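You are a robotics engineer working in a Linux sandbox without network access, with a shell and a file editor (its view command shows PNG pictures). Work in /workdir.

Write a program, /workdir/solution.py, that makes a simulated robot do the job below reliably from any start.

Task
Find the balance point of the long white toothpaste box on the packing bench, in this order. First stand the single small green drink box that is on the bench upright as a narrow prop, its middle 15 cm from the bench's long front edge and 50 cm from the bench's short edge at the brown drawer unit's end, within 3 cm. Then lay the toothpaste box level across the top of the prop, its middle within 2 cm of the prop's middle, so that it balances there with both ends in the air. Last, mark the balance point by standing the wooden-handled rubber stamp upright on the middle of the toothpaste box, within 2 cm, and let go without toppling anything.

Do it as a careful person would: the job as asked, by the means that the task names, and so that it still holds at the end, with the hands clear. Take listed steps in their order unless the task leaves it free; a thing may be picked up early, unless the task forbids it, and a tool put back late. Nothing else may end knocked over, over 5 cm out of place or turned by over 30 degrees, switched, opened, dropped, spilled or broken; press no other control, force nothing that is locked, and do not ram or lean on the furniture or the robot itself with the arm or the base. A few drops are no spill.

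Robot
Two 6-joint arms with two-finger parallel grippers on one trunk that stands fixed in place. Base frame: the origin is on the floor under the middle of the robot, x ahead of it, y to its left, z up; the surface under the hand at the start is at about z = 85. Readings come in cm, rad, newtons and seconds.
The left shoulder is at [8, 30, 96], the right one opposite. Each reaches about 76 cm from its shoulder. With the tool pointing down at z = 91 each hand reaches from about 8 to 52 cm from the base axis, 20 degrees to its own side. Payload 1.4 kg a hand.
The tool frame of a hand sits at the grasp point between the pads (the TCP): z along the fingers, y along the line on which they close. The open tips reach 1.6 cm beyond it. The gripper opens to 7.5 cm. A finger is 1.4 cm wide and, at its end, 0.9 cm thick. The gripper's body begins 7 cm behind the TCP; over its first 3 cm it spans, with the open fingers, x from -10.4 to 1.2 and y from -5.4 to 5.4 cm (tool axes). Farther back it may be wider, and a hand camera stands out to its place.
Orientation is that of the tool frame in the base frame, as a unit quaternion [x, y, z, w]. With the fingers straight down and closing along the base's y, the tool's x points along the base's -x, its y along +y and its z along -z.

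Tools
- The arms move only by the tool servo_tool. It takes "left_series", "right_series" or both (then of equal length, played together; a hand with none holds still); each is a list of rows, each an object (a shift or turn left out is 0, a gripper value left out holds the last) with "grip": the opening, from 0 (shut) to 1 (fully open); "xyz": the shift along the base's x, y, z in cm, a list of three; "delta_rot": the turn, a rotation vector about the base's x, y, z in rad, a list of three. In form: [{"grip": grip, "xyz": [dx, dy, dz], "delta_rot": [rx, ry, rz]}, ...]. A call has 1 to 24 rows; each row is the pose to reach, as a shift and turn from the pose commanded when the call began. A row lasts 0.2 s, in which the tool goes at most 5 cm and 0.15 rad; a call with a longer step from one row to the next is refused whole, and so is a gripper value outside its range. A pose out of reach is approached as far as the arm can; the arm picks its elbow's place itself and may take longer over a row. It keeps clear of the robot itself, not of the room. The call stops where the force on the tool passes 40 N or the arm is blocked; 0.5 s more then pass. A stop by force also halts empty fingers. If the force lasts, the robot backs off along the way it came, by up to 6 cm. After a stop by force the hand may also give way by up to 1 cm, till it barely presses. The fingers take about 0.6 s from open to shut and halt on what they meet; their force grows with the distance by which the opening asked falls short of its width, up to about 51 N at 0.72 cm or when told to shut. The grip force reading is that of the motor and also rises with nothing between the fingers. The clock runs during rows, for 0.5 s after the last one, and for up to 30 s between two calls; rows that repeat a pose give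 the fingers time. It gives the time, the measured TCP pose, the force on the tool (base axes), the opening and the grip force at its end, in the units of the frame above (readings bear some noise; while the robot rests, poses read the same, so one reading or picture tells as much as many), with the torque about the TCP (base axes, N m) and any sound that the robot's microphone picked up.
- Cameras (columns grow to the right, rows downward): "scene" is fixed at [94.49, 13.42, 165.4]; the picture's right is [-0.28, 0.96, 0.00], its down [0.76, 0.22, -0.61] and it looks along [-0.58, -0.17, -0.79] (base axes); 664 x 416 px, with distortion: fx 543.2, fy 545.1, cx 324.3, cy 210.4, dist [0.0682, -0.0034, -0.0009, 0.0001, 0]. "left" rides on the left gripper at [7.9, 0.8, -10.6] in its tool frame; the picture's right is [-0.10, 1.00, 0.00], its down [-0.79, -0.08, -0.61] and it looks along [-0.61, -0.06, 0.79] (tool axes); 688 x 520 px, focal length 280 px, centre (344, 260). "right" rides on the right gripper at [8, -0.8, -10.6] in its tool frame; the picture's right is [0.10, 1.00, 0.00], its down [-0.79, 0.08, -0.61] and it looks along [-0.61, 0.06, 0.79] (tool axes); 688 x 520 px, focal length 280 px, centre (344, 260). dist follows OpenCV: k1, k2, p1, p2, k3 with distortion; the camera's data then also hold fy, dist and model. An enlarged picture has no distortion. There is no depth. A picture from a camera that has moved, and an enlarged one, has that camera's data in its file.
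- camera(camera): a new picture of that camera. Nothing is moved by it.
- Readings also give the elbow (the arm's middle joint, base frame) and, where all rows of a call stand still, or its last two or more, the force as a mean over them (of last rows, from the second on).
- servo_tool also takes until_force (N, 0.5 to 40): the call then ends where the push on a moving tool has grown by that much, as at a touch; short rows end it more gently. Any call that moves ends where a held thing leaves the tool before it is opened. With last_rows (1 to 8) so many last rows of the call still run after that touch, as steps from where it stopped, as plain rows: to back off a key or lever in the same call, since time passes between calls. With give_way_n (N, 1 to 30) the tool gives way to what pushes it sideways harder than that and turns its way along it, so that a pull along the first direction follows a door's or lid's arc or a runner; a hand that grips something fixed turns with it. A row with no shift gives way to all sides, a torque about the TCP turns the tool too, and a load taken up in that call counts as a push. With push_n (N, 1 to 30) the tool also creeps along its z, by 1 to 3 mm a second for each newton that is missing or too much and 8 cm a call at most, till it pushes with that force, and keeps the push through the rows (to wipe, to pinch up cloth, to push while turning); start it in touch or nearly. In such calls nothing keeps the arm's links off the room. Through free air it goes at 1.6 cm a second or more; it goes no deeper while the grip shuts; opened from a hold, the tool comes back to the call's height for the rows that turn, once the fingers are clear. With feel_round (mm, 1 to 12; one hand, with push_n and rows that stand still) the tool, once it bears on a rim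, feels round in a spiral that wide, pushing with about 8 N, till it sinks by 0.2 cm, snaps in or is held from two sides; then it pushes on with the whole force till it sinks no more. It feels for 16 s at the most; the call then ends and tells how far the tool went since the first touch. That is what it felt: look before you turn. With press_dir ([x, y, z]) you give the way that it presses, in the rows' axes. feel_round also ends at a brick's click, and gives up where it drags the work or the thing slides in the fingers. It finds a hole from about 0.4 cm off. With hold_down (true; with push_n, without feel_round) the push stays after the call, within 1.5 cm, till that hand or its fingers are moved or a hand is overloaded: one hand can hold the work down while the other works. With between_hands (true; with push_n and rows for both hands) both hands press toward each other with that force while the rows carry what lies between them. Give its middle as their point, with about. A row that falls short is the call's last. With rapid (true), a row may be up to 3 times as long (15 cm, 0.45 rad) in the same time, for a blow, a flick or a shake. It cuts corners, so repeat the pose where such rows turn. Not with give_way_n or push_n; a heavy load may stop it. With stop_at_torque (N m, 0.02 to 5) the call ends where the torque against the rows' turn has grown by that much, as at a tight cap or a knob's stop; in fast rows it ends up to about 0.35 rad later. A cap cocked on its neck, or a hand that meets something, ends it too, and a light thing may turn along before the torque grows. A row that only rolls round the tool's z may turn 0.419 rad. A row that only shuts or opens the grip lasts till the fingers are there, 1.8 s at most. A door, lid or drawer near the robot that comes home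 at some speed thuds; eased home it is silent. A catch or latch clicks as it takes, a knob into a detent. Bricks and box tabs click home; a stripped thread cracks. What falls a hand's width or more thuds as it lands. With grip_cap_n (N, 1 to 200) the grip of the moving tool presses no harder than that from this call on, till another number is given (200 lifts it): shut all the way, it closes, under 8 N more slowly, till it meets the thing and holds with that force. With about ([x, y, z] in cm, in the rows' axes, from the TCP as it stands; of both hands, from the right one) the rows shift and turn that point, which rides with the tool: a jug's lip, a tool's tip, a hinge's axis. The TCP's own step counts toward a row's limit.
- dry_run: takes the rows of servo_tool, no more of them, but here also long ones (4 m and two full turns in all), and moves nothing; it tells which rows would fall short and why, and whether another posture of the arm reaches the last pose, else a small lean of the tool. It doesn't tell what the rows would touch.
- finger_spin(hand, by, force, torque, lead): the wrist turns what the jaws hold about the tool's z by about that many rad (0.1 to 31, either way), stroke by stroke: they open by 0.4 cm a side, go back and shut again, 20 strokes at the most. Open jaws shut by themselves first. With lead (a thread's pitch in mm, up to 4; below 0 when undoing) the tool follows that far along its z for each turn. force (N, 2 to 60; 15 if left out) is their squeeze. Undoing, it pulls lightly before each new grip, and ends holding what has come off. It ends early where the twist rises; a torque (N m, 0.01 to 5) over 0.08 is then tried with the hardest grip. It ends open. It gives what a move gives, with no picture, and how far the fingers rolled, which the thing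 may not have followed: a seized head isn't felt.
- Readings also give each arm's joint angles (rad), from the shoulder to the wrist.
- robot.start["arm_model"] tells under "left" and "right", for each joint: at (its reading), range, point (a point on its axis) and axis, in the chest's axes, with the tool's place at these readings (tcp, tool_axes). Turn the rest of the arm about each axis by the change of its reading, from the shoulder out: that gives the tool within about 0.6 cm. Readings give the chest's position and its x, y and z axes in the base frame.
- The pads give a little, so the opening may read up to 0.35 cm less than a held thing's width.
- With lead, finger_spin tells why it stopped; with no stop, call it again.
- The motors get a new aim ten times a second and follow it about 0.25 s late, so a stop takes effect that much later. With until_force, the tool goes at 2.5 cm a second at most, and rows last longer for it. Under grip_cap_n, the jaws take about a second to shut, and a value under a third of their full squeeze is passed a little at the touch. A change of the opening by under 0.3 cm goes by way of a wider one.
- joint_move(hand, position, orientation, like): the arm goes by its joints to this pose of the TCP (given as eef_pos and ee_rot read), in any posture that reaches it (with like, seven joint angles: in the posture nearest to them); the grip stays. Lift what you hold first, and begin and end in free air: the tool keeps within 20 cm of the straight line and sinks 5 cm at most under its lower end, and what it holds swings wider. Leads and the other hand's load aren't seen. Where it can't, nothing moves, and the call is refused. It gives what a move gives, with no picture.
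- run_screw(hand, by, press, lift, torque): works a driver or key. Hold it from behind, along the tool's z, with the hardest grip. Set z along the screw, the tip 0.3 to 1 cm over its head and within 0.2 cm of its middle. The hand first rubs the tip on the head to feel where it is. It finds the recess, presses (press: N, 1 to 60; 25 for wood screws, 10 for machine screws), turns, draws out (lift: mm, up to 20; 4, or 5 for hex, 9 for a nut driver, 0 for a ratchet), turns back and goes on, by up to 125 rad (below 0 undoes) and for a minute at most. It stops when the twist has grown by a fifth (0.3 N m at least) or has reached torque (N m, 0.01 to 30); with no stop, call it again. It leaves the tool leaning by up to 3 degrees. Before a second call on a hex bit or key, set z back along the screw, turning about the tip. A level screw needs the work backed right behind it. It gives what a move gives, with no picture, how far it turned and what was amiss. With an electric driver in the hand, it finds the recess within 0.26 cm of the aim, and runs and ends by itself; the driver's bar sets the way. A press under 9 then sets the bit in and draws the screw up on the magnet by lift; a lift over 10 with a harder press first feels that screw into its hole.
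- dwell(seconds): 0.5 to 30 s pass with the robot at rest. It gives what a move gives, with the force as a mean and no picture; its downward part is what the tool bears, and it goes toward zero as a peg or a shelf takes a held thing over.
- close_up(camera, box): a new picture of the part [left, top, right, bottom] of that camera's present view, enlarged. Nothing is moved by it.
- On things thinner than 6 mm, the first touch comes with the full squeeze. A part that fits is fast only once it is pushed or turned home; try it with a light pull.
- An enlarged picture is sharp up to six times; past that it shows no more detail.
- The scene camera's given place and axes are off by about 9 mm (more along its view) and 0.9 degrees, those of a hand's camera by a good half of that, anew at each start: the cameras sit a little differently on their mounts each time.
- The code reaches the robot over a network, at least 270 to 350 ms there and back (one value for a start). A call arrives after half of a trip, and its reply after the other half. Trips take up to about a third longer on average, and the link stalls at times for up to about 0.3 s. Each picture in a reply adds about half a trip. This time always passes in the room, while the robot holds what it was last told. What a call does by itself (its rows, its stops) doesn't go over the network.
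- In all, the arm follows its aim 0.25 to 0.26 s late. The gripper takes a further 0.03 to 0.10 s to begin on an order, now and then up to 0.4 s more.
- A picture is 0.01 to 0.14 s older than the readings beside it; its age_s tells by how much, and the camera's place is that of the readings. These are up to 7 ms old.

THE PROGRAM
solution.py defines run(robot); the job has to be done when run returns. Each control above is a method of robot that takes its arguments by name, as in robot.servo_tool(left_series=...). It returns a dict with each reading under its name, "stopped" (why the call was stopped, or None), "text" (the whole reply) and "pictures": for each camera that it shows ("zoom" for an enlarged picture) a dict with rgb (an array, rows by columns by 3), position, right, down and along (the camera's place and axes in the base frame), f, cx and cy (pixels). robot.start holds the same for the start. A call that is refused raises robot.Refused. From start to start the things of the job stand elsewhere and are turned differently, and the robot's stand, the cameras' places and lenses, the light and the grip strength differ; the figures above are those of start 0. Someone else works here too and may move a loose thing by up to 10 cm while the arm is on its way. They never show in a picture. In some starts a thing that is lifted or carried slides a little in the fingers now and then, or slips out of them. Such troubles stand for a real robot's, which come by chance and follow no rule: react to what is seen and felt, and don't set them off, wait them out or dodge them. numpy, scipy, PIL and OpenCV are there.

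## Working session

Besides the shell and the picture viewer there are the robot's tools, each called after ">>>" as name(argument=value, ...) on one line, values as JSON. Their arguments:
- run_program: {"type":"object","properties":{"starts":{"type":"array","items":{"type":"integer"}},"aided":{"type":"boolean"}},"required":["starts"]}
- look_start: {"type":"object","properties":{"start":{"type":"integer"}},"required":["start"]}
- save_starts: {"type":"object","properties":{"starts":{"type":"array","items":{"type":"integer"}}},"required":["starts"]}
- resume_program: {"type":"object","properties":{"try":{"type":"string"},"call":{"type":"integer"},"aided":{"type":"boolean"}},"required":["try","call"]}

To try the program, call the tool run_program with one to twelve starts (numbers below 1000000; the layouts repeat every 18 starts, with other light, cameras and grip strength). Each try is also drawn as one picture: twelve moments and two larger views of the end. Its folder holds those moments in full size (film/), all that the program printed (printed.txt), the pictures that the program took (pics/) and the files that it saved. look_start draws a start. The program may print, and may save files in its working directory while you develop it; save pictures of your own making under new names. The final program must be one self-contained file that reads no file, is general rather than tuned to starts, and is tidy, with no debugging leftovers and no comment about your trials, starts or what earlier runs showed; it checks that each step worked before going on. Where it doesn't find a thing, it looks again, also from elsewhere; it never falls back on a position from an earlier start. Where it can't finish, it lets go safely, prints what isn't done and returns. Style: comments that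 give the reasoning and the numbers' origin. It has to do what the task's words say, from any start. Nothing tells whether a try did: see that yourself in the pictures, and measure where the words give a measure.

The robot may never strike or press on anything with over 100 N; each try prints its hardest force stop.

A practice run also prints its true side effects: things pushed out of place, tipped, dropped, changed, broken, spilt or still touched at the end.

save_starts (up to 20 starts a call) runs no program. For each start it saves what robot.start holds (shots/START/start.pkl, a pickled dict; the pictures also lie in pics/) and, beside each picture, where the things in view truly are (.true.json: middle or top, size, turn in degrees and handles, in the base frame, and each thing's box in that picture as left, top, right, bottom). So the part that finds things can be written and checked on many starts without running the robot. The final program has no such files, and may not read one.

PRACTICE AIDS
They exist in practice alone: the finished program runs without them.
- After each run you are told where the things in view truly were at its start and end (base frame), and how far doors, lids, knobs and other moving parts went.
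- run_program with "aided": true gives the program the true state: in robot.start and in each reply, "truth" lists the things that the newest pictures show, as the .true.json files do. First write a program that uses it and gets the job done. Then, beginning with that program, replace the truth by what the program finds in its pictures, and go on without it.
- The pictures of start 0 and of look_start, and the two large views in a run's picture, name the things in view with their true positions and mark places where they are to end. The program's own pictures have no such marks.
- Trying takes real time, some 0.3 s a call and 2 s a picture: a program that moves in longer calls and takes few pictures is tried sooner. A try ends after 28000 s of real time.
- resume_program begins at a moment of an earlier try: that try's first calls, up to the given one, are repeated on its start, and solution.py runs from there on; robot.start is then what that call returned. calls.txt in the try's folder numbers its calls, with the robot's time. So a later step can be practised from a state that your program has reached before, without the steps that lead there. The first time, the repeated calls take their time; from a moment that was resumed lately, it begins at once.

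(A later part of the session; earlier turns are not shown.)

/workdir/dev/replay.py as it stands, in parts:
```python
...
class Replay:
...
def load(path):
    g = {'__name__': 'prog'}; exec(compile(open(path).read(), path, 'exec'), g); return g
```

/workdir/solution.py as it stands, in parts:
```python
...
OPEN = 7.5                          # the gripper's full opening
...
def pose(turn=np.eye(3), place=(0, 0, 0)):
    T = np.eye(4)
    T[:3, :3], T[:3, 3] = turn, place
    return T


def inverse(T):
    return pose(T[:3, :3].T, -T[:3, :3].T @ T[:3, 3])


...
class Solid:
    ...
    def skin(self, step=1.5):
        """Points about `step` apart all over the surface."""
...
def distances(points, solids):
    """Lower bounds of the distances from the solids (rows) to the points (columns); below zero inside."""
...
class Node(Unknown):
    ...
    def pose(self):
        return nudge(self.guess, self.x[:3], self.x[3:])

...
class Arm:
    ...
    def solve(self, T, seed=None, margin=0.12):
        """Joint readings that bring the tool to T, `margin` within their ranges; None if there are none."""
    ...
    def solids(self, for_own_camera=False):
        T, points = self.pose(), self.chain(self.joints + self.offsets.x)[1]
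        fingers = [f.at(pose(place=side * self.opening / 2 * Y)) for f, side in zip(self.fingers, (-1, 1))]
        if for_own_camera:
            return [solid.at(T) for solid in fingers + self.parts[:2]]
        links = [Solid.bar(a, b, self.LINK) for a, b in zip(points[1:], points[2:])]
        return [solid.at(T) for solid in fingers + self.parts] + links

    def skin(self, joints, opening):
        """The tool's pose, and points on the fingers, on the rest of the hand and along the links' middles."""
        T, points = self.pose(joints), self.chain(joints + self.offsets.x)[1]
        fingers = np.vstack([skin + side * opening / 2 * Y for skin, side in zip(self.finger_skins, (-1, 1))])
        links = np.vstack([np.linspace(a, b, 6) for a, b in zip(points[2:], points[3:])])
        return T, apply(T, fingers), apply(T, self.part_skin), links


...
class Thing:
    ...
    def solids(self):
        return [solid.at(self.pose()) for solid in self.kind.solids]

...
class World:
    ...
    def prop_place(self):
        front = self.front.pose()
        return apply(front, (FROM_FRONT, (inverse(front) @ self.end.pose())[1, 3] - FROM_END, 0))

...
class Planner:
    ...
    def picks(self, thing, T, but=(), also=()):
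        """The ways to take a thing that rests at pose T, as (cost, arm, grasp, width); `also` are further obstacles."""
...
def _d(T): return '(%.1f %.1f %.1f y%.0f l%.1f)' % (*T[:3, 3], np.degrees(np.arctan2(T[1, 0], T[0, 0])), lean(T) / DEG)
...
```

```bash
cd /workdir && grep -v "reach\|emblem" runs/019_start218/trace.txt | tail -42 | cut -c1-190; echo; grep -v "emblem" runs/019_start221/trace.txt | sed -n '/PLAN toothpaste/,/picked/p' | cut -c1-170 | head -60
```

```text
[118 214s]   lowered gap 0.06
[122 215s]   held (50.2 -1.7 99.4 y161 l1.0) l0.83 r0.75 s0.85 grasp [ 1.24 -0.08  0.72]
[127 227s] review 
        drink box (50.1 -1.6 91.3 y-150 l0.2) n13 
        toothpaste box (50.2 -1.6 99.4 y162 l0.6) n3 
        stamp (42.7 -25.9 88.8 y-141 l0.7) n14 [49.98 -1.88 85.  ]
[128 236s] PLAN stamp right cost 0.7 tilt 55 to [ 50.16  -1.61 101.34]
[132 247s]   relocate stamp (42.7 -25.9 88.9 y-141 l0.3) r0.88 l0.72 s0.91
[136 252s]   relocate stamp (42.7 -25.9 88.9 y-141 l0.1) r0.80 l0.71 s0.91
[140 257s]   relocate stamp (42.7 -25.9 88.9 y-140 l0.1) r0.80 l0.76 s0.91
[144 261s]   relocate stamp (42.8 -25.9 88.9 y-141 l0.2) r0.78 l0.76 s0.90
[150 270s]   held (42.8 -25.9 92.3 y-141 l1.3) r0.80 l0.71 s0.92 grasp [ 1.79 -0.07  1.08]
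[150 270s]   slid 0.17
[150 270s] picked width 2.96
[155 285s]   held (49.9 -2.7 109.3 y179 l4.5) r0.76 l0.79 s0.82 grasp [ 2.1  -0.48  1.15]
[159 294s]     DROPPED right stamp 0.80/0.90
[159 294s]     DROPPED scene stamp 0.85/0.84
[159 294s]   held (49.9 -0.8 107.9 y170 l3.8) l0.82 grasp [ 2.15 -0.01  0.77]
[163 302s]     DROPPED right stamp 0.79/0.88
[163 302s]     DROPPED scene stamp 0.89/0.87
[163 302s]   held (50.1 -1.4 107.8 y174 l0.6) l0.70 grasp [ 2.1  -0.01  0.89]
[167 311s]   held (50.7 -2.5 107.6 y179 l3.6) r0.77 l0.77 s0.81 grasp [ 2.06 -0.52  1.28]
[171 320s]     DROPPED right stamp 0.83/0.90
[171 320s]   held (50.6 -2.3 107.7 y174 l2.0) l0.81 s0.89 grasp [ 2.14 -0.18  1.01]
[171 320s]   lined up 2.5 [ 0.3  -0.54  2.41]
[176 328s]     DROPPED right stamp 0.82/0.89
[176 328s]     DROPPED scene stamp 0.87/0.84
[176 328s]   held (49.9 -0.9 106.5 y170 l1.2) l0.70 grasp [ 2.11 -0.01  0.74]
[181 338s]     DROPPED right stamp 0.77/0.87
[181 338s]     DROPPED scene stamp 0.90/0.84
[181 338s]   held (50.3 -1.6 106.2 y175 l0.4) l0.69 grasp [ 2.04 -0.01  0.89]
[181 338s]   lined up 1.0 [-0.06  0.21  0.91]
[184 351s]   lowered gap 0.20
[188 352s]   held (50.7 -2.4 105.3 y178 l3.3) r0.77 l0.68 s0.86 grasp [ 2.38 -0.49  1.01]
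[193 364s] review 
        drink box (50.2 -1.8 91.3 y-149 l0.3) n23 
        toothpaste box (50.3 -1.8 99.4 y161 l1.2) n21 
        stamp (50.8 -2.8 105.1 y-180 l0.7) n3 [49.99 -1.96 85.  ]
[197 373s] review 
        drink box (50.2 -1.8 91.3 y-150 l0.3) n26 
        toothpaste box (50.2 -1.8 99.4 y161 l1.1) n24 
        stamp (50.8 -2.8 105.0 y-180 l1.1) n6 [49.96 -1.97 85.  ]

[ 84 156s] PLAN toothpaste box left cost 3.0 tilt 45 to [45.64  3.69 97.52]
[ 85 164s]     reach left (49.1 26.1 102.0 y119 l135.0) miss [-0.38 -0.03  0.6 ] 1.0 deg
[ 88 164s]   relocate toothpaste box (51.3 21.9 86.9 y-61 l0.0) l0.86 r0.80 s0.88
[ 89 171s]     reach left (48.9 26.2 92.3 y119 l135.1) miss [ 0.49 -0.01  0.43] 0.8 deg
[ 92 171s]   relocate toothpaste box FAILED
[ 92 171s] SETBACK the toothpaste box is not where it was
[104 171s]   relocate toothpaste box (57.5 19.1 86.9 y-62 l0.2) l0.75 r0.85 s0.85
[104 171s] review 
        drink box (45.6 3.8 91.3 y31 l0.1) n6 
        toothpaste box (57.5 19.1 86.9 y-62 l0.2) n3 
        stamp (37.2 -12.1 88.8 y105 l0.6) n18 [45.62  4.01 85.  ]
[105 212s]     reach left (38.0 34.0 113.0 y142 l127.0) miss [ 0.17 -0.   -1.19] 1.4 deg
[105 212s] PLAN toothpaste box left cost 4.2 tilt 45 to [45.59  3.79 97.53]
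[106 219s]     reach left (55.2 23.5 102.0 y118 l135.0) miss [-0.48  0.02  0.89] 1.1 deg
[109 219s]   relocate toothpaste box (57.3 19.2 86.8 y-62 l0.2) l0.89 r0.85 s0.80
[110 226s]     reach left (55.0 23.6 92.3 y118 l135.0) miss [ 0.2  -0.   -0.09] 0.4 deg
[113 226s]   relocate toothpaste box (57.3 19.2 86.8 y-62 l0.2) l0.65 r0.85 s0.86
[114 232s]     reach left (57.3 19.2 88.0 y118 l135.0) miss [-0.28 -0.06  0.17] 0.4 deg
[117 232s]   relocate toothpaste box (57.1 19.4 86.9 y-61 l0.1) l0.81 r0.84 s0.86
[121 240s]     reach left (57.1 19.4 87.4 y119 l134.8) miss [-0.12  0.06 -0.2 ] 0.5 deg
[124 240s]   relocate toothpaste box (57.1 19.4 86.9 y-61 l0.1) l0.80 r0.84 s0.85
[127 249s]     reach left (57.1 19.4 90.8 y119 l134.9) miss [0.1  0.05 0.06] 0.3 deg
[130 249s]   held (57.2 19.5 90.4 y-61 l0.5) l0.73 r0.82 s0.67 grasp [0.22 0.04 0.59]
[130 249s]   slid 0.31
[130 249s] picked width 4.09
```

View /workdir/runs/019_start221/film.png

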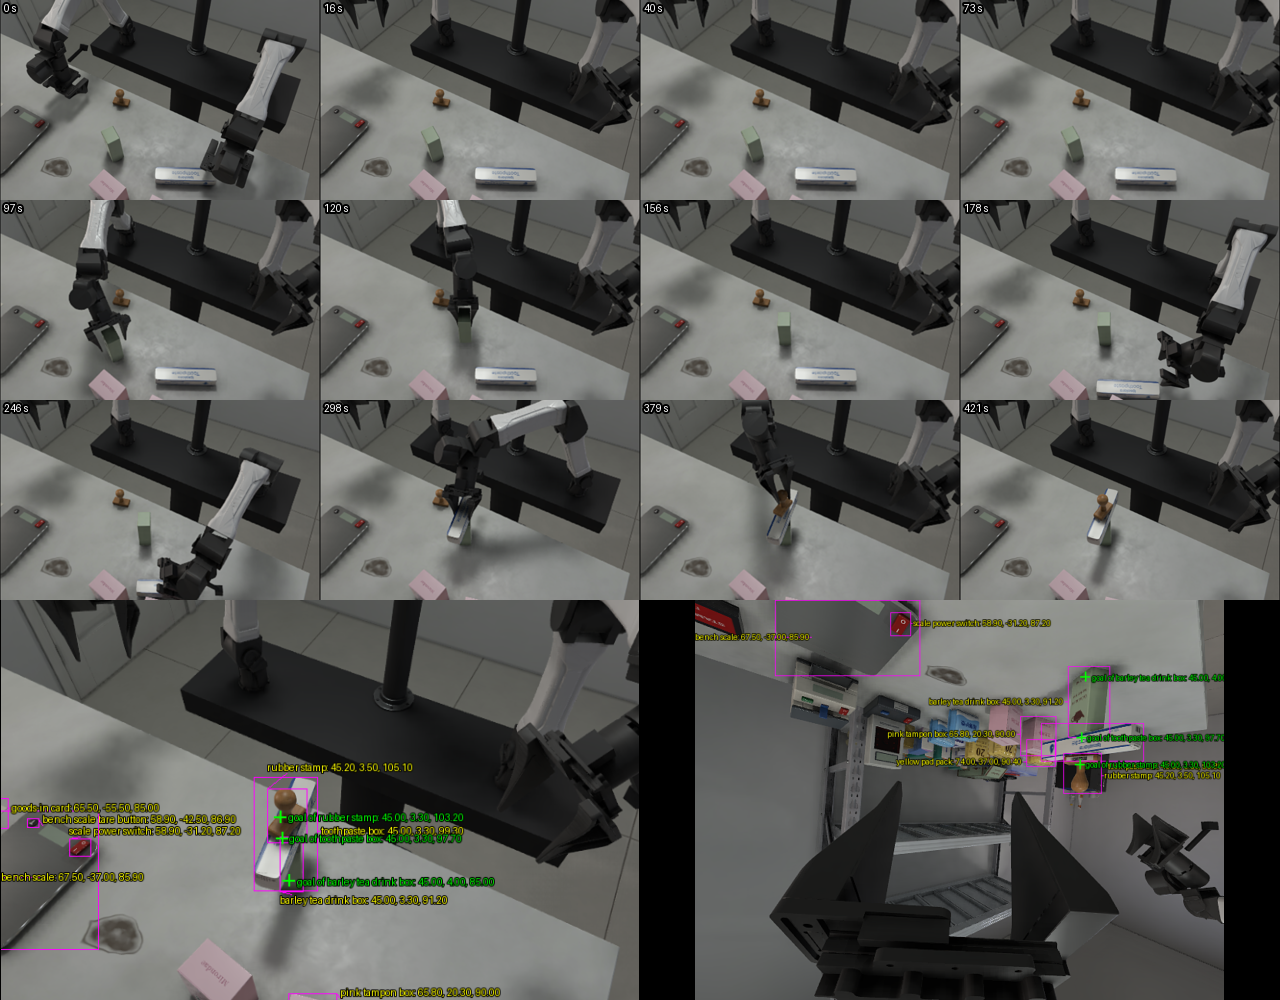

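```bash
cd /workdir && for f in runs/01[5-9]_*/trace.txt; do n=$(sed -n '/PLAN stamp/,$p' $f | grep -c "DROPPED.*stamp"); d=$(grep -c "DROPPED.*drink" $f); p=$(grep -c "DROPPED.*tooth" $f); k=$(grep -c "DROPPED.*pink" $f); echo -n "$(dirname $f | cut -d/ -f2) stamp:$n drink:$d paste:$p pink:$k | "; sed -n '/PLAN stamp/,$p' $f | grep " held" | sed -E 's/.* y(-?[0-9]+) l([0-9.]+)\).*grasp \[ *([-0-9.]+) +([-0-9.]+) +([-0-9.]+) *\].*/\2,\4/' | tr '\n' ' '; echo; done; ls runs/019_start221/ov | tr '\n' ' '; cat dev/ov.py
```

```text
015_start100 stamp:1 drink:0 paste:0 pink:0 | 2.5,0.04 1.9,-0.13 4.8,-0.15 1.4,-0.15 0.8,-0.15 1.4,-0.18 
015_start103 stamp:3 drink:1 paste:2 pink:0 | 1.9,-0.09 4.0,-0.16 0.3,-0.2 0.2,-0.19 0.2,-0.21 0.6,-0.19 
015_start104 stamp:0 drink:0 paste:2 pink:0 | 
015_start105 stamp:1 drink:0 paste:2 pink:0 | 1.9,-0. 1.5,0.01 0.7,-0.01 0.7,-0.01 0.5,-0.03 
016_start104 stamp:0 drink:0 paste:0 pink:0 | 1.3,0.09 
016_start106 stamp:2 drink:0 paste:0 pink:0 | 2.1,-0.13 0.6,-0.09 2.0,-0.09 0.5,-0.11 3.9,-0. 2.2,-0.09 1.7,-0.09 1.0,-0.08 
016_start107 stamp:4 drink:6 paste:0 pink:0 | 1.0,0.05 1.6,0.03 2.8,0.06 2.9,0.02 0.6,0.02 2.4,0.04 2.7,0. 9.2,0.04 5.2,0.03 10.1,0.03 4.3,0.04 [263 574s]   held FAILED [267 582s]   held FAILED [271 590s]   held FAILED [278 601s]   held FAILED [313 659s]   held FAILED 1.3,0.02 0.8,-0. 0.3,-0.01 2.0,0.02 
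016_start108 stamp:2 drink:0 paste:0 pink:0 | 24.0,-0.03 22.3,-0.03 2.2,-0.05 1.1,-0.06 0.5,-0.08 1.1,-0.04 
017_start200 stamp:0 drink:0 paste:0 pink:0 | 1.4,0.02 3.1,0.04 0.6,0.04 0.9,0.04 1.6,0.02 
017_start201 stamp:0 drink:0 paste:0 pink:0 | 0.2,-0.04 1.2,-0.04 0.6,-0.05 1.1,-0.04 0.5,-0.03 0.5,-0.06 1.5,-0.08 
017_start202 stamp:0 drink:0 paste:0 pink:0 | 0.9,0.04 1.1,0.05 0.4,0.05 0.4,0.03 1.1,0.04 
017_start203 stamp:1 drink:0 paste:0 pink:0 | 1.5,-0.01 0.8,0.01 1.1,-0.02 1.2,-0.04 1.6,-0.02 
017_start204 stamp:0 drink:0 paste:0 pink:0 | 3.0,0.01 1.6,0.02 0.1,0.02 0.6,-0. 0.5,-0. 
017_start205 stamp:0 drink:1 paste:0 pink:0 | 1.0,0.1 0.7,0.06 0.3,0.06 0.3,0.08 0.5,0.07 
018_start206 stamp:2 drink:0 paste:0 pink:0 | 1.1,0.03 1.8,0.19 1.0,0.19 0.7,0.18 0.7,0.19 
018_start207 stamp:0 drink:0 paste:0 pink:0 | 0.8,-0.1 1.5,-0.08 0.2,-0.07 0.9,-0.07 0.6,-0.06 
018_start208 stamp:1 drink:0 paste:1 pink:0 | 2.8,0.01 1.2,0.18 0.6,0.15 0.4,0.18 0.5,0.16 
018_start209 stamp:0 drink:0 paste:0 pink:0 | 2.9,0.01 2.8,-0.01 0.6,-0.02 0.7,0.01 0.6,-0.03 
018_start210 stamp:0 drink:0 paste:0 pink:0 | 2.0,0.03 1.4,0.06 0.2,0.01 0.6,0.03 1.1,0.01 
018_start211 stamp:0 drink:0 paste:0 pink:0 | 1.7,-0.12 0.6,-0.09 0.4,-0.12 0.3,-0.11 0.2,-0.11 0.4,-0.11 
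018_start212 stamp:0 drink:0 paste:0 pink:0 | 1.2,0.11 1.8,0.08 0.2,0.06 0.8,0.07 0.4,0.06 
018_start213 stamp:0 drink:0 paste:0 pink:0 | 2.6,0.04 1.8,0.03 0.8,0.02 1.3,0.01 0.5,0.02 1.9,-0.02 
018_start214 stamp:0 drink:1 paste:0 pink:0 | 1.6,-0.08 0.2,-0.08 0.7,-0.09 0.2,-0.08 1.5,-0.06 
018_start215 stamp:2 drink:0 paste:0 pink:0 | 1.0,0.13 3.1,-0.07 0.3,-0.08 1.9,0. 1.7,0. 
018_start216 stamp:0 drink:0 paste:0 pink:0 | [155 295s]   held FAILED 0.4,0.01 0.8,0. 0.4,0.01 1.1,0.01 
018_start217 stamp:0 drink:0 paste:0 pink:0 | 0.3,-0.03 0.7,0.01 0.5,-0. 1.1,-0.01 1.4,-0.01 
019_start217 stamp:0 drink:0 paste:0 pink:0 | 0.7,-0. 1.4,-0.01 0.8,0.01 0.5,0.01 0.3,0. 1.1,-0. 
019_start218 stamp:9 drink:0 paste:0 pink:0 | 1.3,-0.07 4.5,-0.48 3.8,-0.01 0.6,-0.01 3.6,-0.52 2.0,-0.18 1.2,-0.01 0.4,-0.01 3.3,-0.49 
019_start219 stamp:5 drink:0 paste:0 pink:0 | 0.9,0.02 0.9,-0.03 0.6,-0. 3.0,-0. 3.1,-0.03 1.8,0. 1.0,-0. 
019_start220 stamp:1 drink:0 paste:0 pink:0 | 1.8,0.03 2.8,-0.03 0.7,-0.02 0.6,0. 2.6,-0.05 
019_start221 stamp:0 drink:0 paste:0 pink:2 | 0.9,0.03 2.1,0.05 0.1,0.04 0.2,0.04 1.2,0.03 
019_start235 stamp:0 drink:0 paste:0 pink:0 | 0.6,0. 1.0,0.02 0.9,0. 0.9,0. 0.8,-0.01 
005.jpg 006.jpg 007.jpg 008.jpg 009.jpg 010.jpg 011.jpg 012.jpg 013.jpg 014.jpg 015.jpg 016.jpg 018.jpg 020.jpg 023.jpg 024.jpg 025.jpg 028.jpg 029.jpg 030.jpg 033.jpg 034.jpg 035.jpg 039.jpg 040.jpg 041.jpg 044.jpg 045.jpg 046.jpg 049.jpg 050.jpg 051.jpg 053.jpg 054.jpg 055.jpg 057.jpg 058.jpg 059.jpg 064.jpg 065.jpg 066.jpg 069.jpg 070.jpg 071.jpg 076.jpg 077.jpg 078.jpg 081.jpg 082.jpg 083.jpg 086.jpg 087.jpg 088.jpg 090.jpg 091.jpg 092.jpg 093.jpg 094.jpg 095.jpg 096.jpg 097.jpg 098.jpg 099.jpg 100.jpg 101.jpg 102.jpg 103.jpg 104.jpg 107.jpg 108.jpg 109.jpg 111.jpg 112.jpg 113.jpg 115.jpg 116.jpg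 117.jpg 122.jpg 123.jpg 124.jpg 128.jpg 129.jpg 130.jpg 135.jpg 136.jpg 137.jpg 139.jpg 140.jpg 141.jpg 146.jpg 147.jpg 148.jpg 153.jpg 154.jpg 155.jpg 158.jpg 159.jpg 160.jpg 163.jpg 164.jpg 165.jpg 167.jpg 168.jpg 169.jpg 171.jpg 172.jpg 173.jpg 175.jpg 176.jpg 177.jpg 181.jpg 182.jpg 183.jpg 186.jpg 187.jpg 188.jpg 191.jpg 192.jpg 193.jpg 195.jpg 196.jpg 197.jpg 202.jpg 203.jpg 204.jpg 207.jpg 208.jpg 209.jpg 211.jpg 212.jpg 213.jpg import sys,glob,cv2,numpy as np
# ov.py RUN cols scale n...
d=glob.glob('/workdir/runs/%s*'%sys.argv[1])[0]; cols=int(sys.argv[2]); sc=float(sys.argv[3])
ims=[cv2.imread('%s/ov/%03d.jpg'%(d,int(n))) for n in sys.argv[4:]]; ims=[i for i in ims if i is not None]
h,w=520,688; S=np.zeros((h*((len(ims)+cols-1)//cols),w*cols,3),np.uint8)
for k,i in enumerate(ims): S[k//cols*h:k//cols*h+i.shape[0],k%cols*w:k%cols*w+i.shape[1]]=i
cv2.imwrite('/workdir/view/ov.png',cv2.resize(S,None,fx=sc,fy=sc,interpolation=cv2.INTER_AREA))
```

```bash
cd /workdir && grep -n "DROPPED" runs/019_start221/trace.txt; sed -n '/PLAN stamp/,$p' runs/019_start219/trace.txt | grep -v "emblem" | cut -c1-150 | sed -n '14,44p'; python dev/ov.py 019_start218 3 0.75 148 149 150 157 158 159 165 166 167
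```

```text
84:[137 269s]     DROPPED right pink box 0.79/0.97
130:[213 420s]     DROPPED right pink box 0.79/0.75
[164 301s] picked width 3.00
[165 312s]     reach right (48.3 -8.0 109.0 y-143 l125.0) miss [ 0.17 -0.38  0.47] 1.1 deg
[166 315s]     reach right (50.1 5.0 111.4 y-143 l125.0) miss [-0.06  0.04  0.31] 1.2 deg
[169 315s]     DROPPED scene stamp 0.93/0.78
[169 315s]   held (50.4 5.5 108.8 y-160 l0.9) r0.83 l0.69 grasp [ 1.96 -0.03  1.34]
[172 326s]     reach right (50.5 5.4 110.2 y-143 l125.0) miss [ 0.06 -0.01  0.06] 0.3 deg
[175 326s]   held (50.3 5.5 108.1 y-163 l0.6) r0.84 l0.58 s0.92 grasp [ 1.95 -0.    1.59]
[175 326s]   lined up 2.5 [-0.23  0.22  2.76]
[177 335s]     reach right (50.4 5.2 108.8 y-143 l124.3) miss [-0.02 -0.05  0.07] 0.1 deg
[180 335s]     DROPPED scene stamp 0.90/0.89
[180 335s]   held (50.6 5.3 105.7 y-161 l3.0) r0.85 l0.65 grasp [ 1.95 -0.    1.72]
[184 347s]     reach right (50.3 5.2 108.9 y-144 l126.3) miss [ 0.14  0.04 -0.64] 0.8 deg
[187 347s]     DROPPED scene stamp 0.93/0.81
[187 347s]   held (50.7 5.1 106.2 y-162 l3.1) r0.82 l0.71 grasp [ 1.99 -0.03  1.26]
[188 356s]     reach right (50.6 5.5 108.7 y-143 l124.8) miss [-0.17  0.03  0.12] 0.6 deg
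[191 356s]   held (50.3 5.5 106.4 y-163 l1.8) r0.84 l0.75 s0.88 grasp [1.98 0.   1.48]
[191 356s]   lined up 1.0 [-0.24  0.18  1.15]
[195 368s]   lowered gap -0.26
[199 369s]     DROPPED left stamp 0.67/0.52
[199 369s]   held (50.6 5.5 105.2 y-162 l1.0) r0.83 s0.90 grasp [ 1.94 -0.    1.41]
[202 383s]     reach right (45.6 1.8 113.6 y-144 l122.5) miss [-0.08  0.03 -0.07] 0.2 deg
[205 383s] review 
        drink box (50.5 5.3 91.3 y40 l0.2) n10 
        toothpaste box (50.5 5.4 99.5 y7 l0.3) n19 
        stamp (50.6 5.5 105.0 y-162 l1.6) n3 [50.25  5.37 85.  ]
[206 393s]     reach right (38.0 -34.0 113.0 y-142 l127.0) miss [-0.18 -0.22  0.22] 0.8 deg
[209 393s] review 
        drink box (50.4 5.3 91.3 y40 l0.2) n12 
        toothpaste box (50.5 5.4 99.4 y7 l0.3) n22 
        stamp (50.6 5.5 104.9 y-162 l2.1) n6 [50.24  5.39 85.  ]
```

View /workdir/view/ov.png

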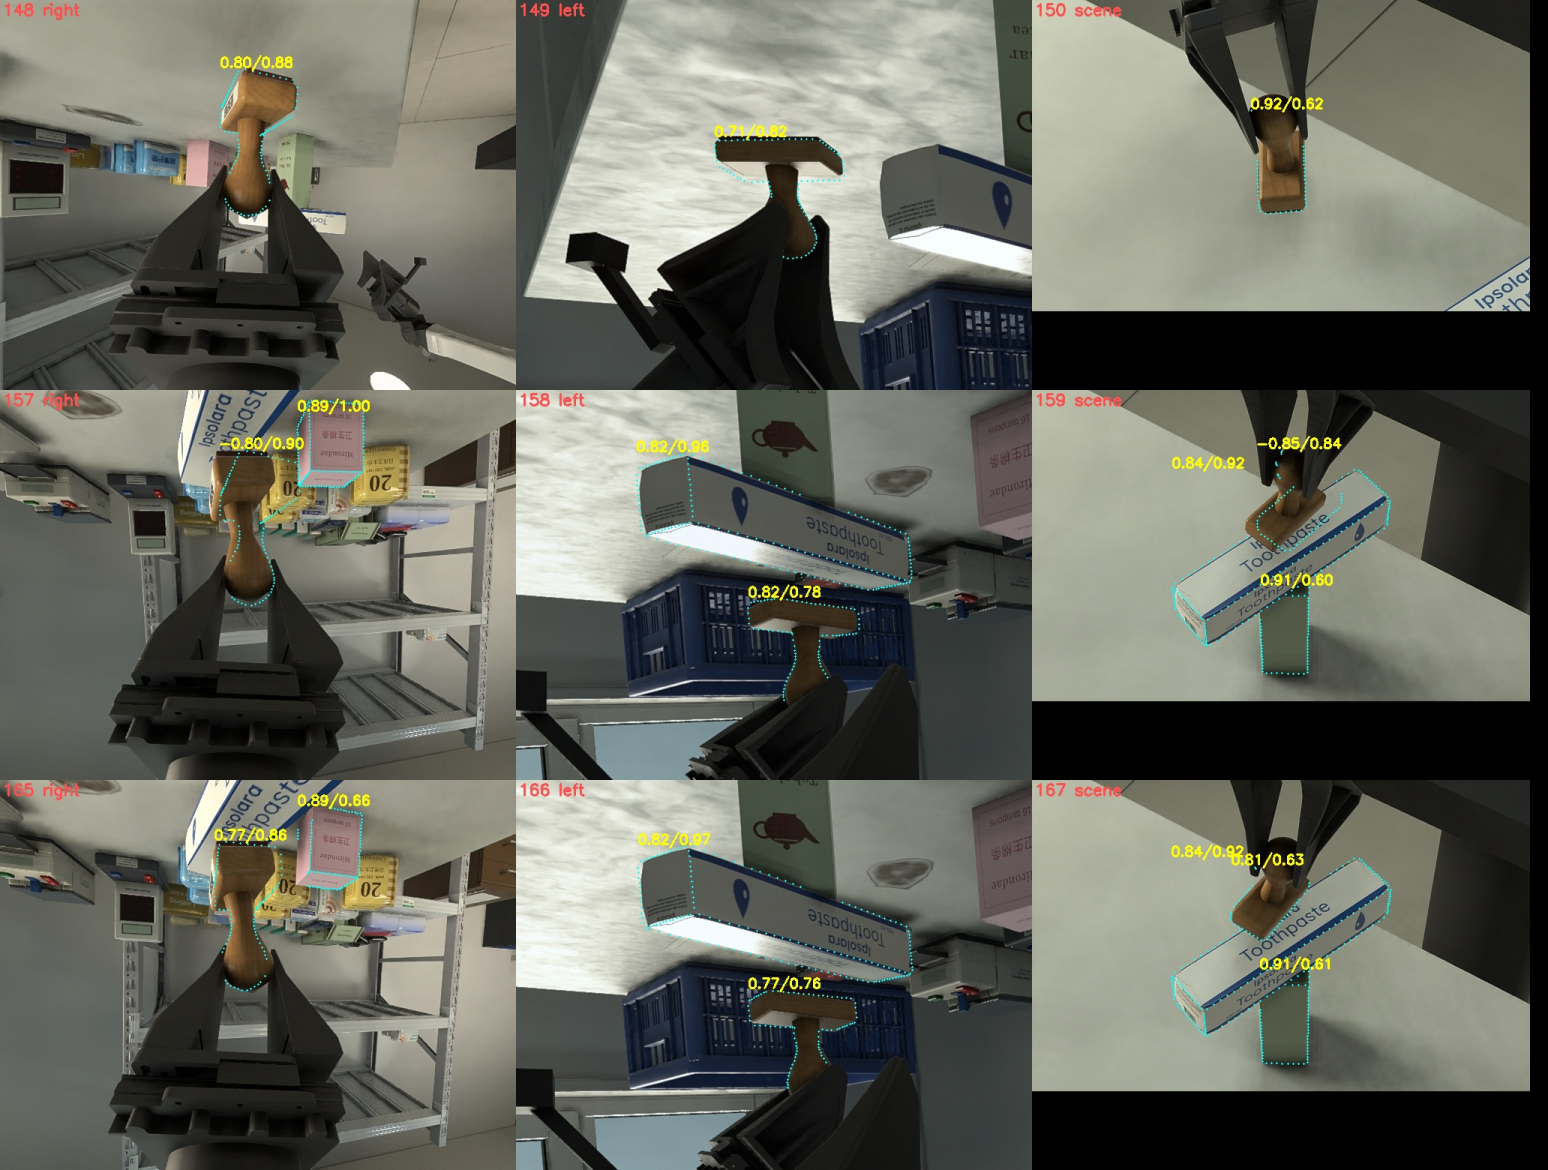

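```bash
cd /workdir && cat dev/replay.py; echo ------; cat dev/r2.py; echo ------; cat dev/util.py; ls runs/019_start218 runs/019_start218/pics | head -20; ls dev
```

```text
"""Serve a logged try to a program again. Pictures are looked up by stop and camera; servo calls advance."""
import pickle, glob, os, re
import numpy as np, cv2
class End(Exception): pass
class Replay:
    class Refused(Exception): pass
    def __init__(s, run, upto=10**9):
        s.dir = glob.glob('/workdir/runs/' + run)[0]; s.upto = upto
        f = open(s.dir + '/log.pkl', 'rb'); s.log = []
        while len(s.log) <= upto:
            try: s.log.append(pickle.load(f))
            except EOFError: break
        files = sorted((p for p in glob.glob(s.dir + '/pics/*.png') if not os.path.basename(p).startswith('000_')), key=lambda p: int(os.path.basename(p).split('_')[0]))
        s.files = dict(zip([n for n, e in enumerate(s.log) if n and e[2]['pictures']], files))
        s.start = s.log[0][2]
        for k, p in s.start['pictures'].items(): p['rgb'] = cv2.imread('%s/pics/000_%s.png' % (s.dir, k))[..., ::-1].copy()
        s.n = 0
    def reply(s, n):
        r = dict(s.log[n][2]); r['pictures'] = {k: dict(p, rgb=cv2.imread(s.files[n])[..., ::-1].copy()) for k, p in r['pictures'].items()}
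        return r
    def servo_tool(s, **kw):
        s.n += 1
        while s.n < len(s.log) and s.log[s.n][0] != 'servo_tool': s.n += 1
        if s.n >= len(s.log): raise End
        return s.reply(s.n)
    def picture(s, name, camera):
        a = s.n
        while s.log[a][0] not in ('servo_tool', 'start'): a -= 1
        b = s.n + 1
        while b < len(s.log) and s.log[b][0] != 'servo_tool': b += 1
        if s.n + 1 >= len(s.log): raise End
        order = list(range(s.n + 1, b)) + list(range(s.n, a, -1))
        c = [n for n in order if s.log[n][1].get('camera') == camera]
        c = [n for n in c if s.log[n][0] == name] or c
        if not c: raise End
        s.n = max(s.n, c[0]); r = s.reply(c[0]); p = list(r['pictures'].values())[0]
        r['pictures'] = {'zoom' if name == 'close_up' else camera: p}
        return r
    def camera(s, camera): return s.picture('camera', camera)
    def close_up(s, camera, box): return s.picture('close_up', camera)
def load(path):
    g = {'__name__': 'prog'}; exec(compile(open(path).read(), path, 'exec'), g); return g
------
import sys, os; sys.path.insert(0, '/workdir/dev')
from replay import *
d='/tmp/r2_'+sys.argv[1]; os.makedirs(d, exist_ok=True); os.chdir(d)
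R = Replay(sys.argv[1], int(sys.argv[2])); g = load('/workdir/solution.py')
g['_flush'] = lambda keep: g['_VIEWS'].__delitem__(slice(0, -8))
try: g['run'](R)
except End: pass
------
import sys,pickle,json,time,glob
sys.path.insert(0,'/workdir/dev')
import main as M
from main import *
np.set_printoptions(precision=2,suppress=True,linewidth=220)
def tpose(t): return pose(rotation(t['yaw']*DEG*Z),t['centre'])
KEY={'drink box':'barley','toothpaste box':'tooth','stamp':'rubber','pink box':'pink'}
def truth_of(truth,kind,near=None):
    c=[t for t in truth if t['name'].startswith(KEY[kind.name]) and 'centre' in t]
    if not c: return None
    return min(c,key=lambda t:np.linalg.norm(np.array(t['centre'])-near)) if near is not None else c[0]
def err(T,t):
    e=T[:3,3]-t['centre']; y=(np.degrees(np.arctan2(T[1,0],T[0,0]))-t['yaw']+90)%180-90 if 'yaw' in t else np.nan
    return np.r_[e,y,lean(T)/DEG]
def overlay(view,sights,scale=1,label=''):
    im=cv2.resize(view.rgb,None,fx=scale,fy=scale).copy()
    for s in sights:
        if not s.usable: continue
        P=apply(inverse(view.camera.pose())@s.node.pose(),s.points); uv=view.pixels(P)
        for p in uv: cv2.circle(im,tuple(int(round((v+.5)*scale-.5)) for v in p),1,(0,255,255) if s.good else (255,0,0),-1)
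        p=uv.min(0)*scale; cv2.putText(im,'%.2f e%.2f c%.2f s%.2f'%(s.score,s.edge,s.colour,s.share),(int(p[0]),max(24,int(p[1])-3)),0,.4,(255,255,0))
    cv2.putText(im,label,(3,12),0,.45,(255,255,255))
    return im
def sheet(ims,cols,out,sc=1):
    h=max(i.shape[0] for i in ims);w=max(i.shape[1] for i in ims); S=np.zeros((h*((len(ims)+cols-1)//cols),w*cols,3),np.uint8)
    for k,i in enumerate(ims): S[k//cols*h:k//cols*h+i.shape[0],k%cols*w:k%cols*w+i.shape[1]]=i
    cv2.imwrite(out,cv2.resize(S,None,fx=sc,fy=sc,interpolation=cv2.INTER_AREA)[...,::-1])
class Fake:
    def __init__(s,start): s.start=start
FE=[(35,49),(30,54),(35,49),(35,54),(35,49),(30,54),(30,54),(35,49),(30,59),(35,59),(30,59),(30,54),(35,49),(30,59),(30,59),(30,49),(30,59),(35,49)]
runs/019_start218:
calls.txt
film
film.png
log.pkl
ov
pics
printed.txt
solution.py
trace.txt

runs/019_start218/pics:
000_left.json
000_left.png
000_right.json
000_right.png
000_scene.json
000_scene.png
007_scene.json
007_scene.png
__pycache__
ana1.py
ana2.py
build.sh
camerr.py
camerr2.py
col.py
edge0.py
edit.py
fing.py
heldstat.py
kin.py
main.py
mkds.py
mkheld.py
mksab.py
mont.py
moves.py
ov.py
r1.py
r2.py
r3.py
release.py
replay.py
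sab.py
slips.py
src_v1
src_v2
src_v3
src_v4
src_v5
summ.py
t_ds.py
t_emb.py
t_emb2.py
t_face.py
t_find.py
t_home.py
t_plan.py
t_scene.py
tail.py
tail_sab.py
tile.py
truthlog.py
util.py
vis0.py
```

```bash
cd /workdir && python dev/ov.py 019_start221 3 0.75 107 108 109 122 123 124 128 129 130
```

```text
(no output)
```

View /workdir/view/ov.png

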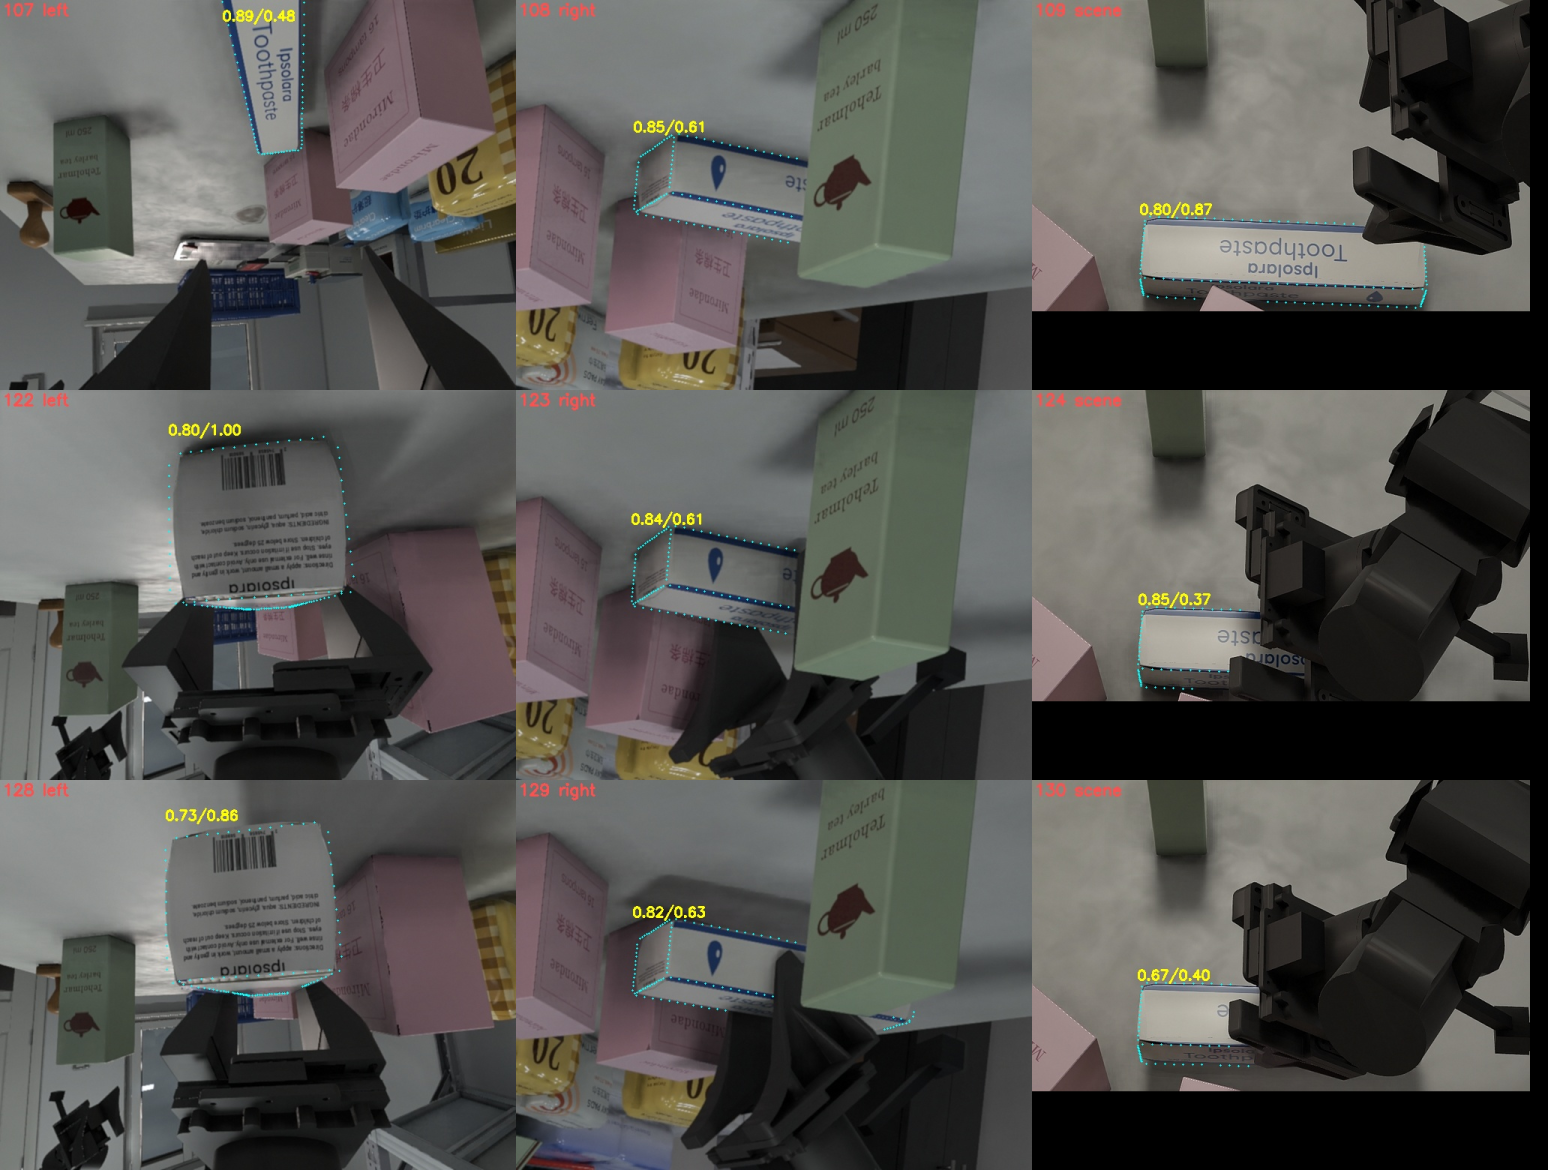

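```bash
cd /workdir && cat > /tmp/r4.py <<'EOF'
import sys, os; sys.path.insert(0, '/workdir/dev')
from replay import *
d='/tmp/r4'; os.makedirs(d, exist_ok=True); os.chdir(d)
R = Replay('019_start221', 125); g = load('/workdir/solution.py')
g['_flush'] = lambda keep: g['_VIEWS'].__delitem__(slice(0, -8))
globals().update({k:g[k] for k in ('distances','apply','inverse','lean','DEG','OPEN','Planner','_d','nudge','Z')})
def before(j, arm, T, *a, **k):
    if R.n>105:
        for t in j.world.goods:
            q=arm.solve(T,arm.joints); _,f,h,l=arm.skin(q,OPEN)
            print(R.n,'reach',_d(T),'pink',_d(t.pose()),'fingers %.2f hand %.2f'%(distances(f,t.solids()).min(),distances(h,t.solids()).min()), 'prop', j.world.prop_place())
g['_wrap'](g['Job'],'reach',None,before)
def bp(j,p):
    if R.n>100:
        T=p.thing.pose(); ps=sorted(j.planner.picks(p.thing,T),key=lambda p:p[0])
        for c,arm,grasp,w in ps[:25]:
            tool=T@inverse(grasp); q=arm.solve(tool); _,f,h,l=arm.skin(q,OPEN); S=[s for t in j.world.goods for s in t.solids()]
            print('   %.1f %s %s f%.1f h%.1f'%(c,arm.hand,_d(tool),distances(f,S).min(),distances(h,S).min()))
g['_wrap'](g['Job'],'pick',None,bp)
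try: g['run'](R)
except End: pass
EOF
OMP_NUM_THREADS=1 OPENBLAS_NUM_THREADS=1 timeout 570 python /tmp/r4.py | cut -c1-170 | head -60
```

```text
Setback: the toothpaste box is not where it was
   3.0 left (57.5 19.1 87.3 y118 l135.0) f0.7 h1.5
   3.2 left (57.5 19.1 87.3 y118 l140.0) f0.6 h1.6
   4.4 left (56.6 20.9 87.3 y118 l135.0) f1.4 h2.3
   4.7 left (56.6 20.9 87.3 y118 l140.0) f1.1 h2.0
   5.1 left (56.6 20.9 87.3 y118 l145.0) f0.8 h1.9
   5.6 left (56.6 20.9 87.3 y118 l150.0) f0.6 h1.7
   7.4 left (54.9 24.0 87.3 y118 l135.0) f2.6 h3.4
   7.5 left (54.9 24.0 87.3 y118 l140.0) f2.2 h3.4
   7.7 left (54.9 24.0 87.3 y118 l145.0) f1.9 h3.1
   8.1 left (54.9 24.0 87.3 y118 l150.0) f1.6 h2.7
   9.3 left (54.9 24.0 87.3 y118 l160.0) f1.1 h2.1
109 reach (55.0 23.6 92.3 y118 l135.0) pink (67.5 5.9 90.0 y82 l0.2) fingers 12.59 hand 11.28 prop [45.55  4.11 85.  ]
109 reach (55.0 23.6 92.3 y118 l135.0) pink (65.7 21.9 90.0 y95 l0.2) fingers 2.92 hand 4.20 prop [45.55  4.11 85.  ]
113 reach (57.3 19.2 88.0 y118 l135.0) pink (67.5 6.0 90.0 y82 l0.2) fingers 8.59 hand 7.37 prop [45.49  4.19 85.  ]
113 reach (57.3 19.2 88.0 y118 l135.0) pink (65.6 22.0 90.1 y95 l0.2) fingers 0.93 hand 1.89 prop [45.49  4.19 85.  ]
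117 reach (57.1 19.4 87.4 y119 l134.8) pink (67.4 6.2 90.0 y82 l0.2) fingers 8.63 hand 7.44 prop [45.42  4.34 85.  ]
117 reach (57.1 19.4 87.4 y119 l134.8) pink (65.5 22.1 90.1 y95 l0.2) fingers 0.75 hand 1.73 prop [45.42  4.34 85.  ]
125 reach (57.1 19.4 90.8 y119 l134.9) pink (67.4 6.2 90.0 y82 l0.2) fingers 8.60 hand 7.67 prop [45.4  4.4 85. ]
125 reach (57.1 19.4 90.8 y119 l134.9) pink (65.5 22.2 90.1 y95 l0.2) fingers 1.01 hand 1.98 prop [45.4  4.4 85. ]
calls 125 cpu 109
```

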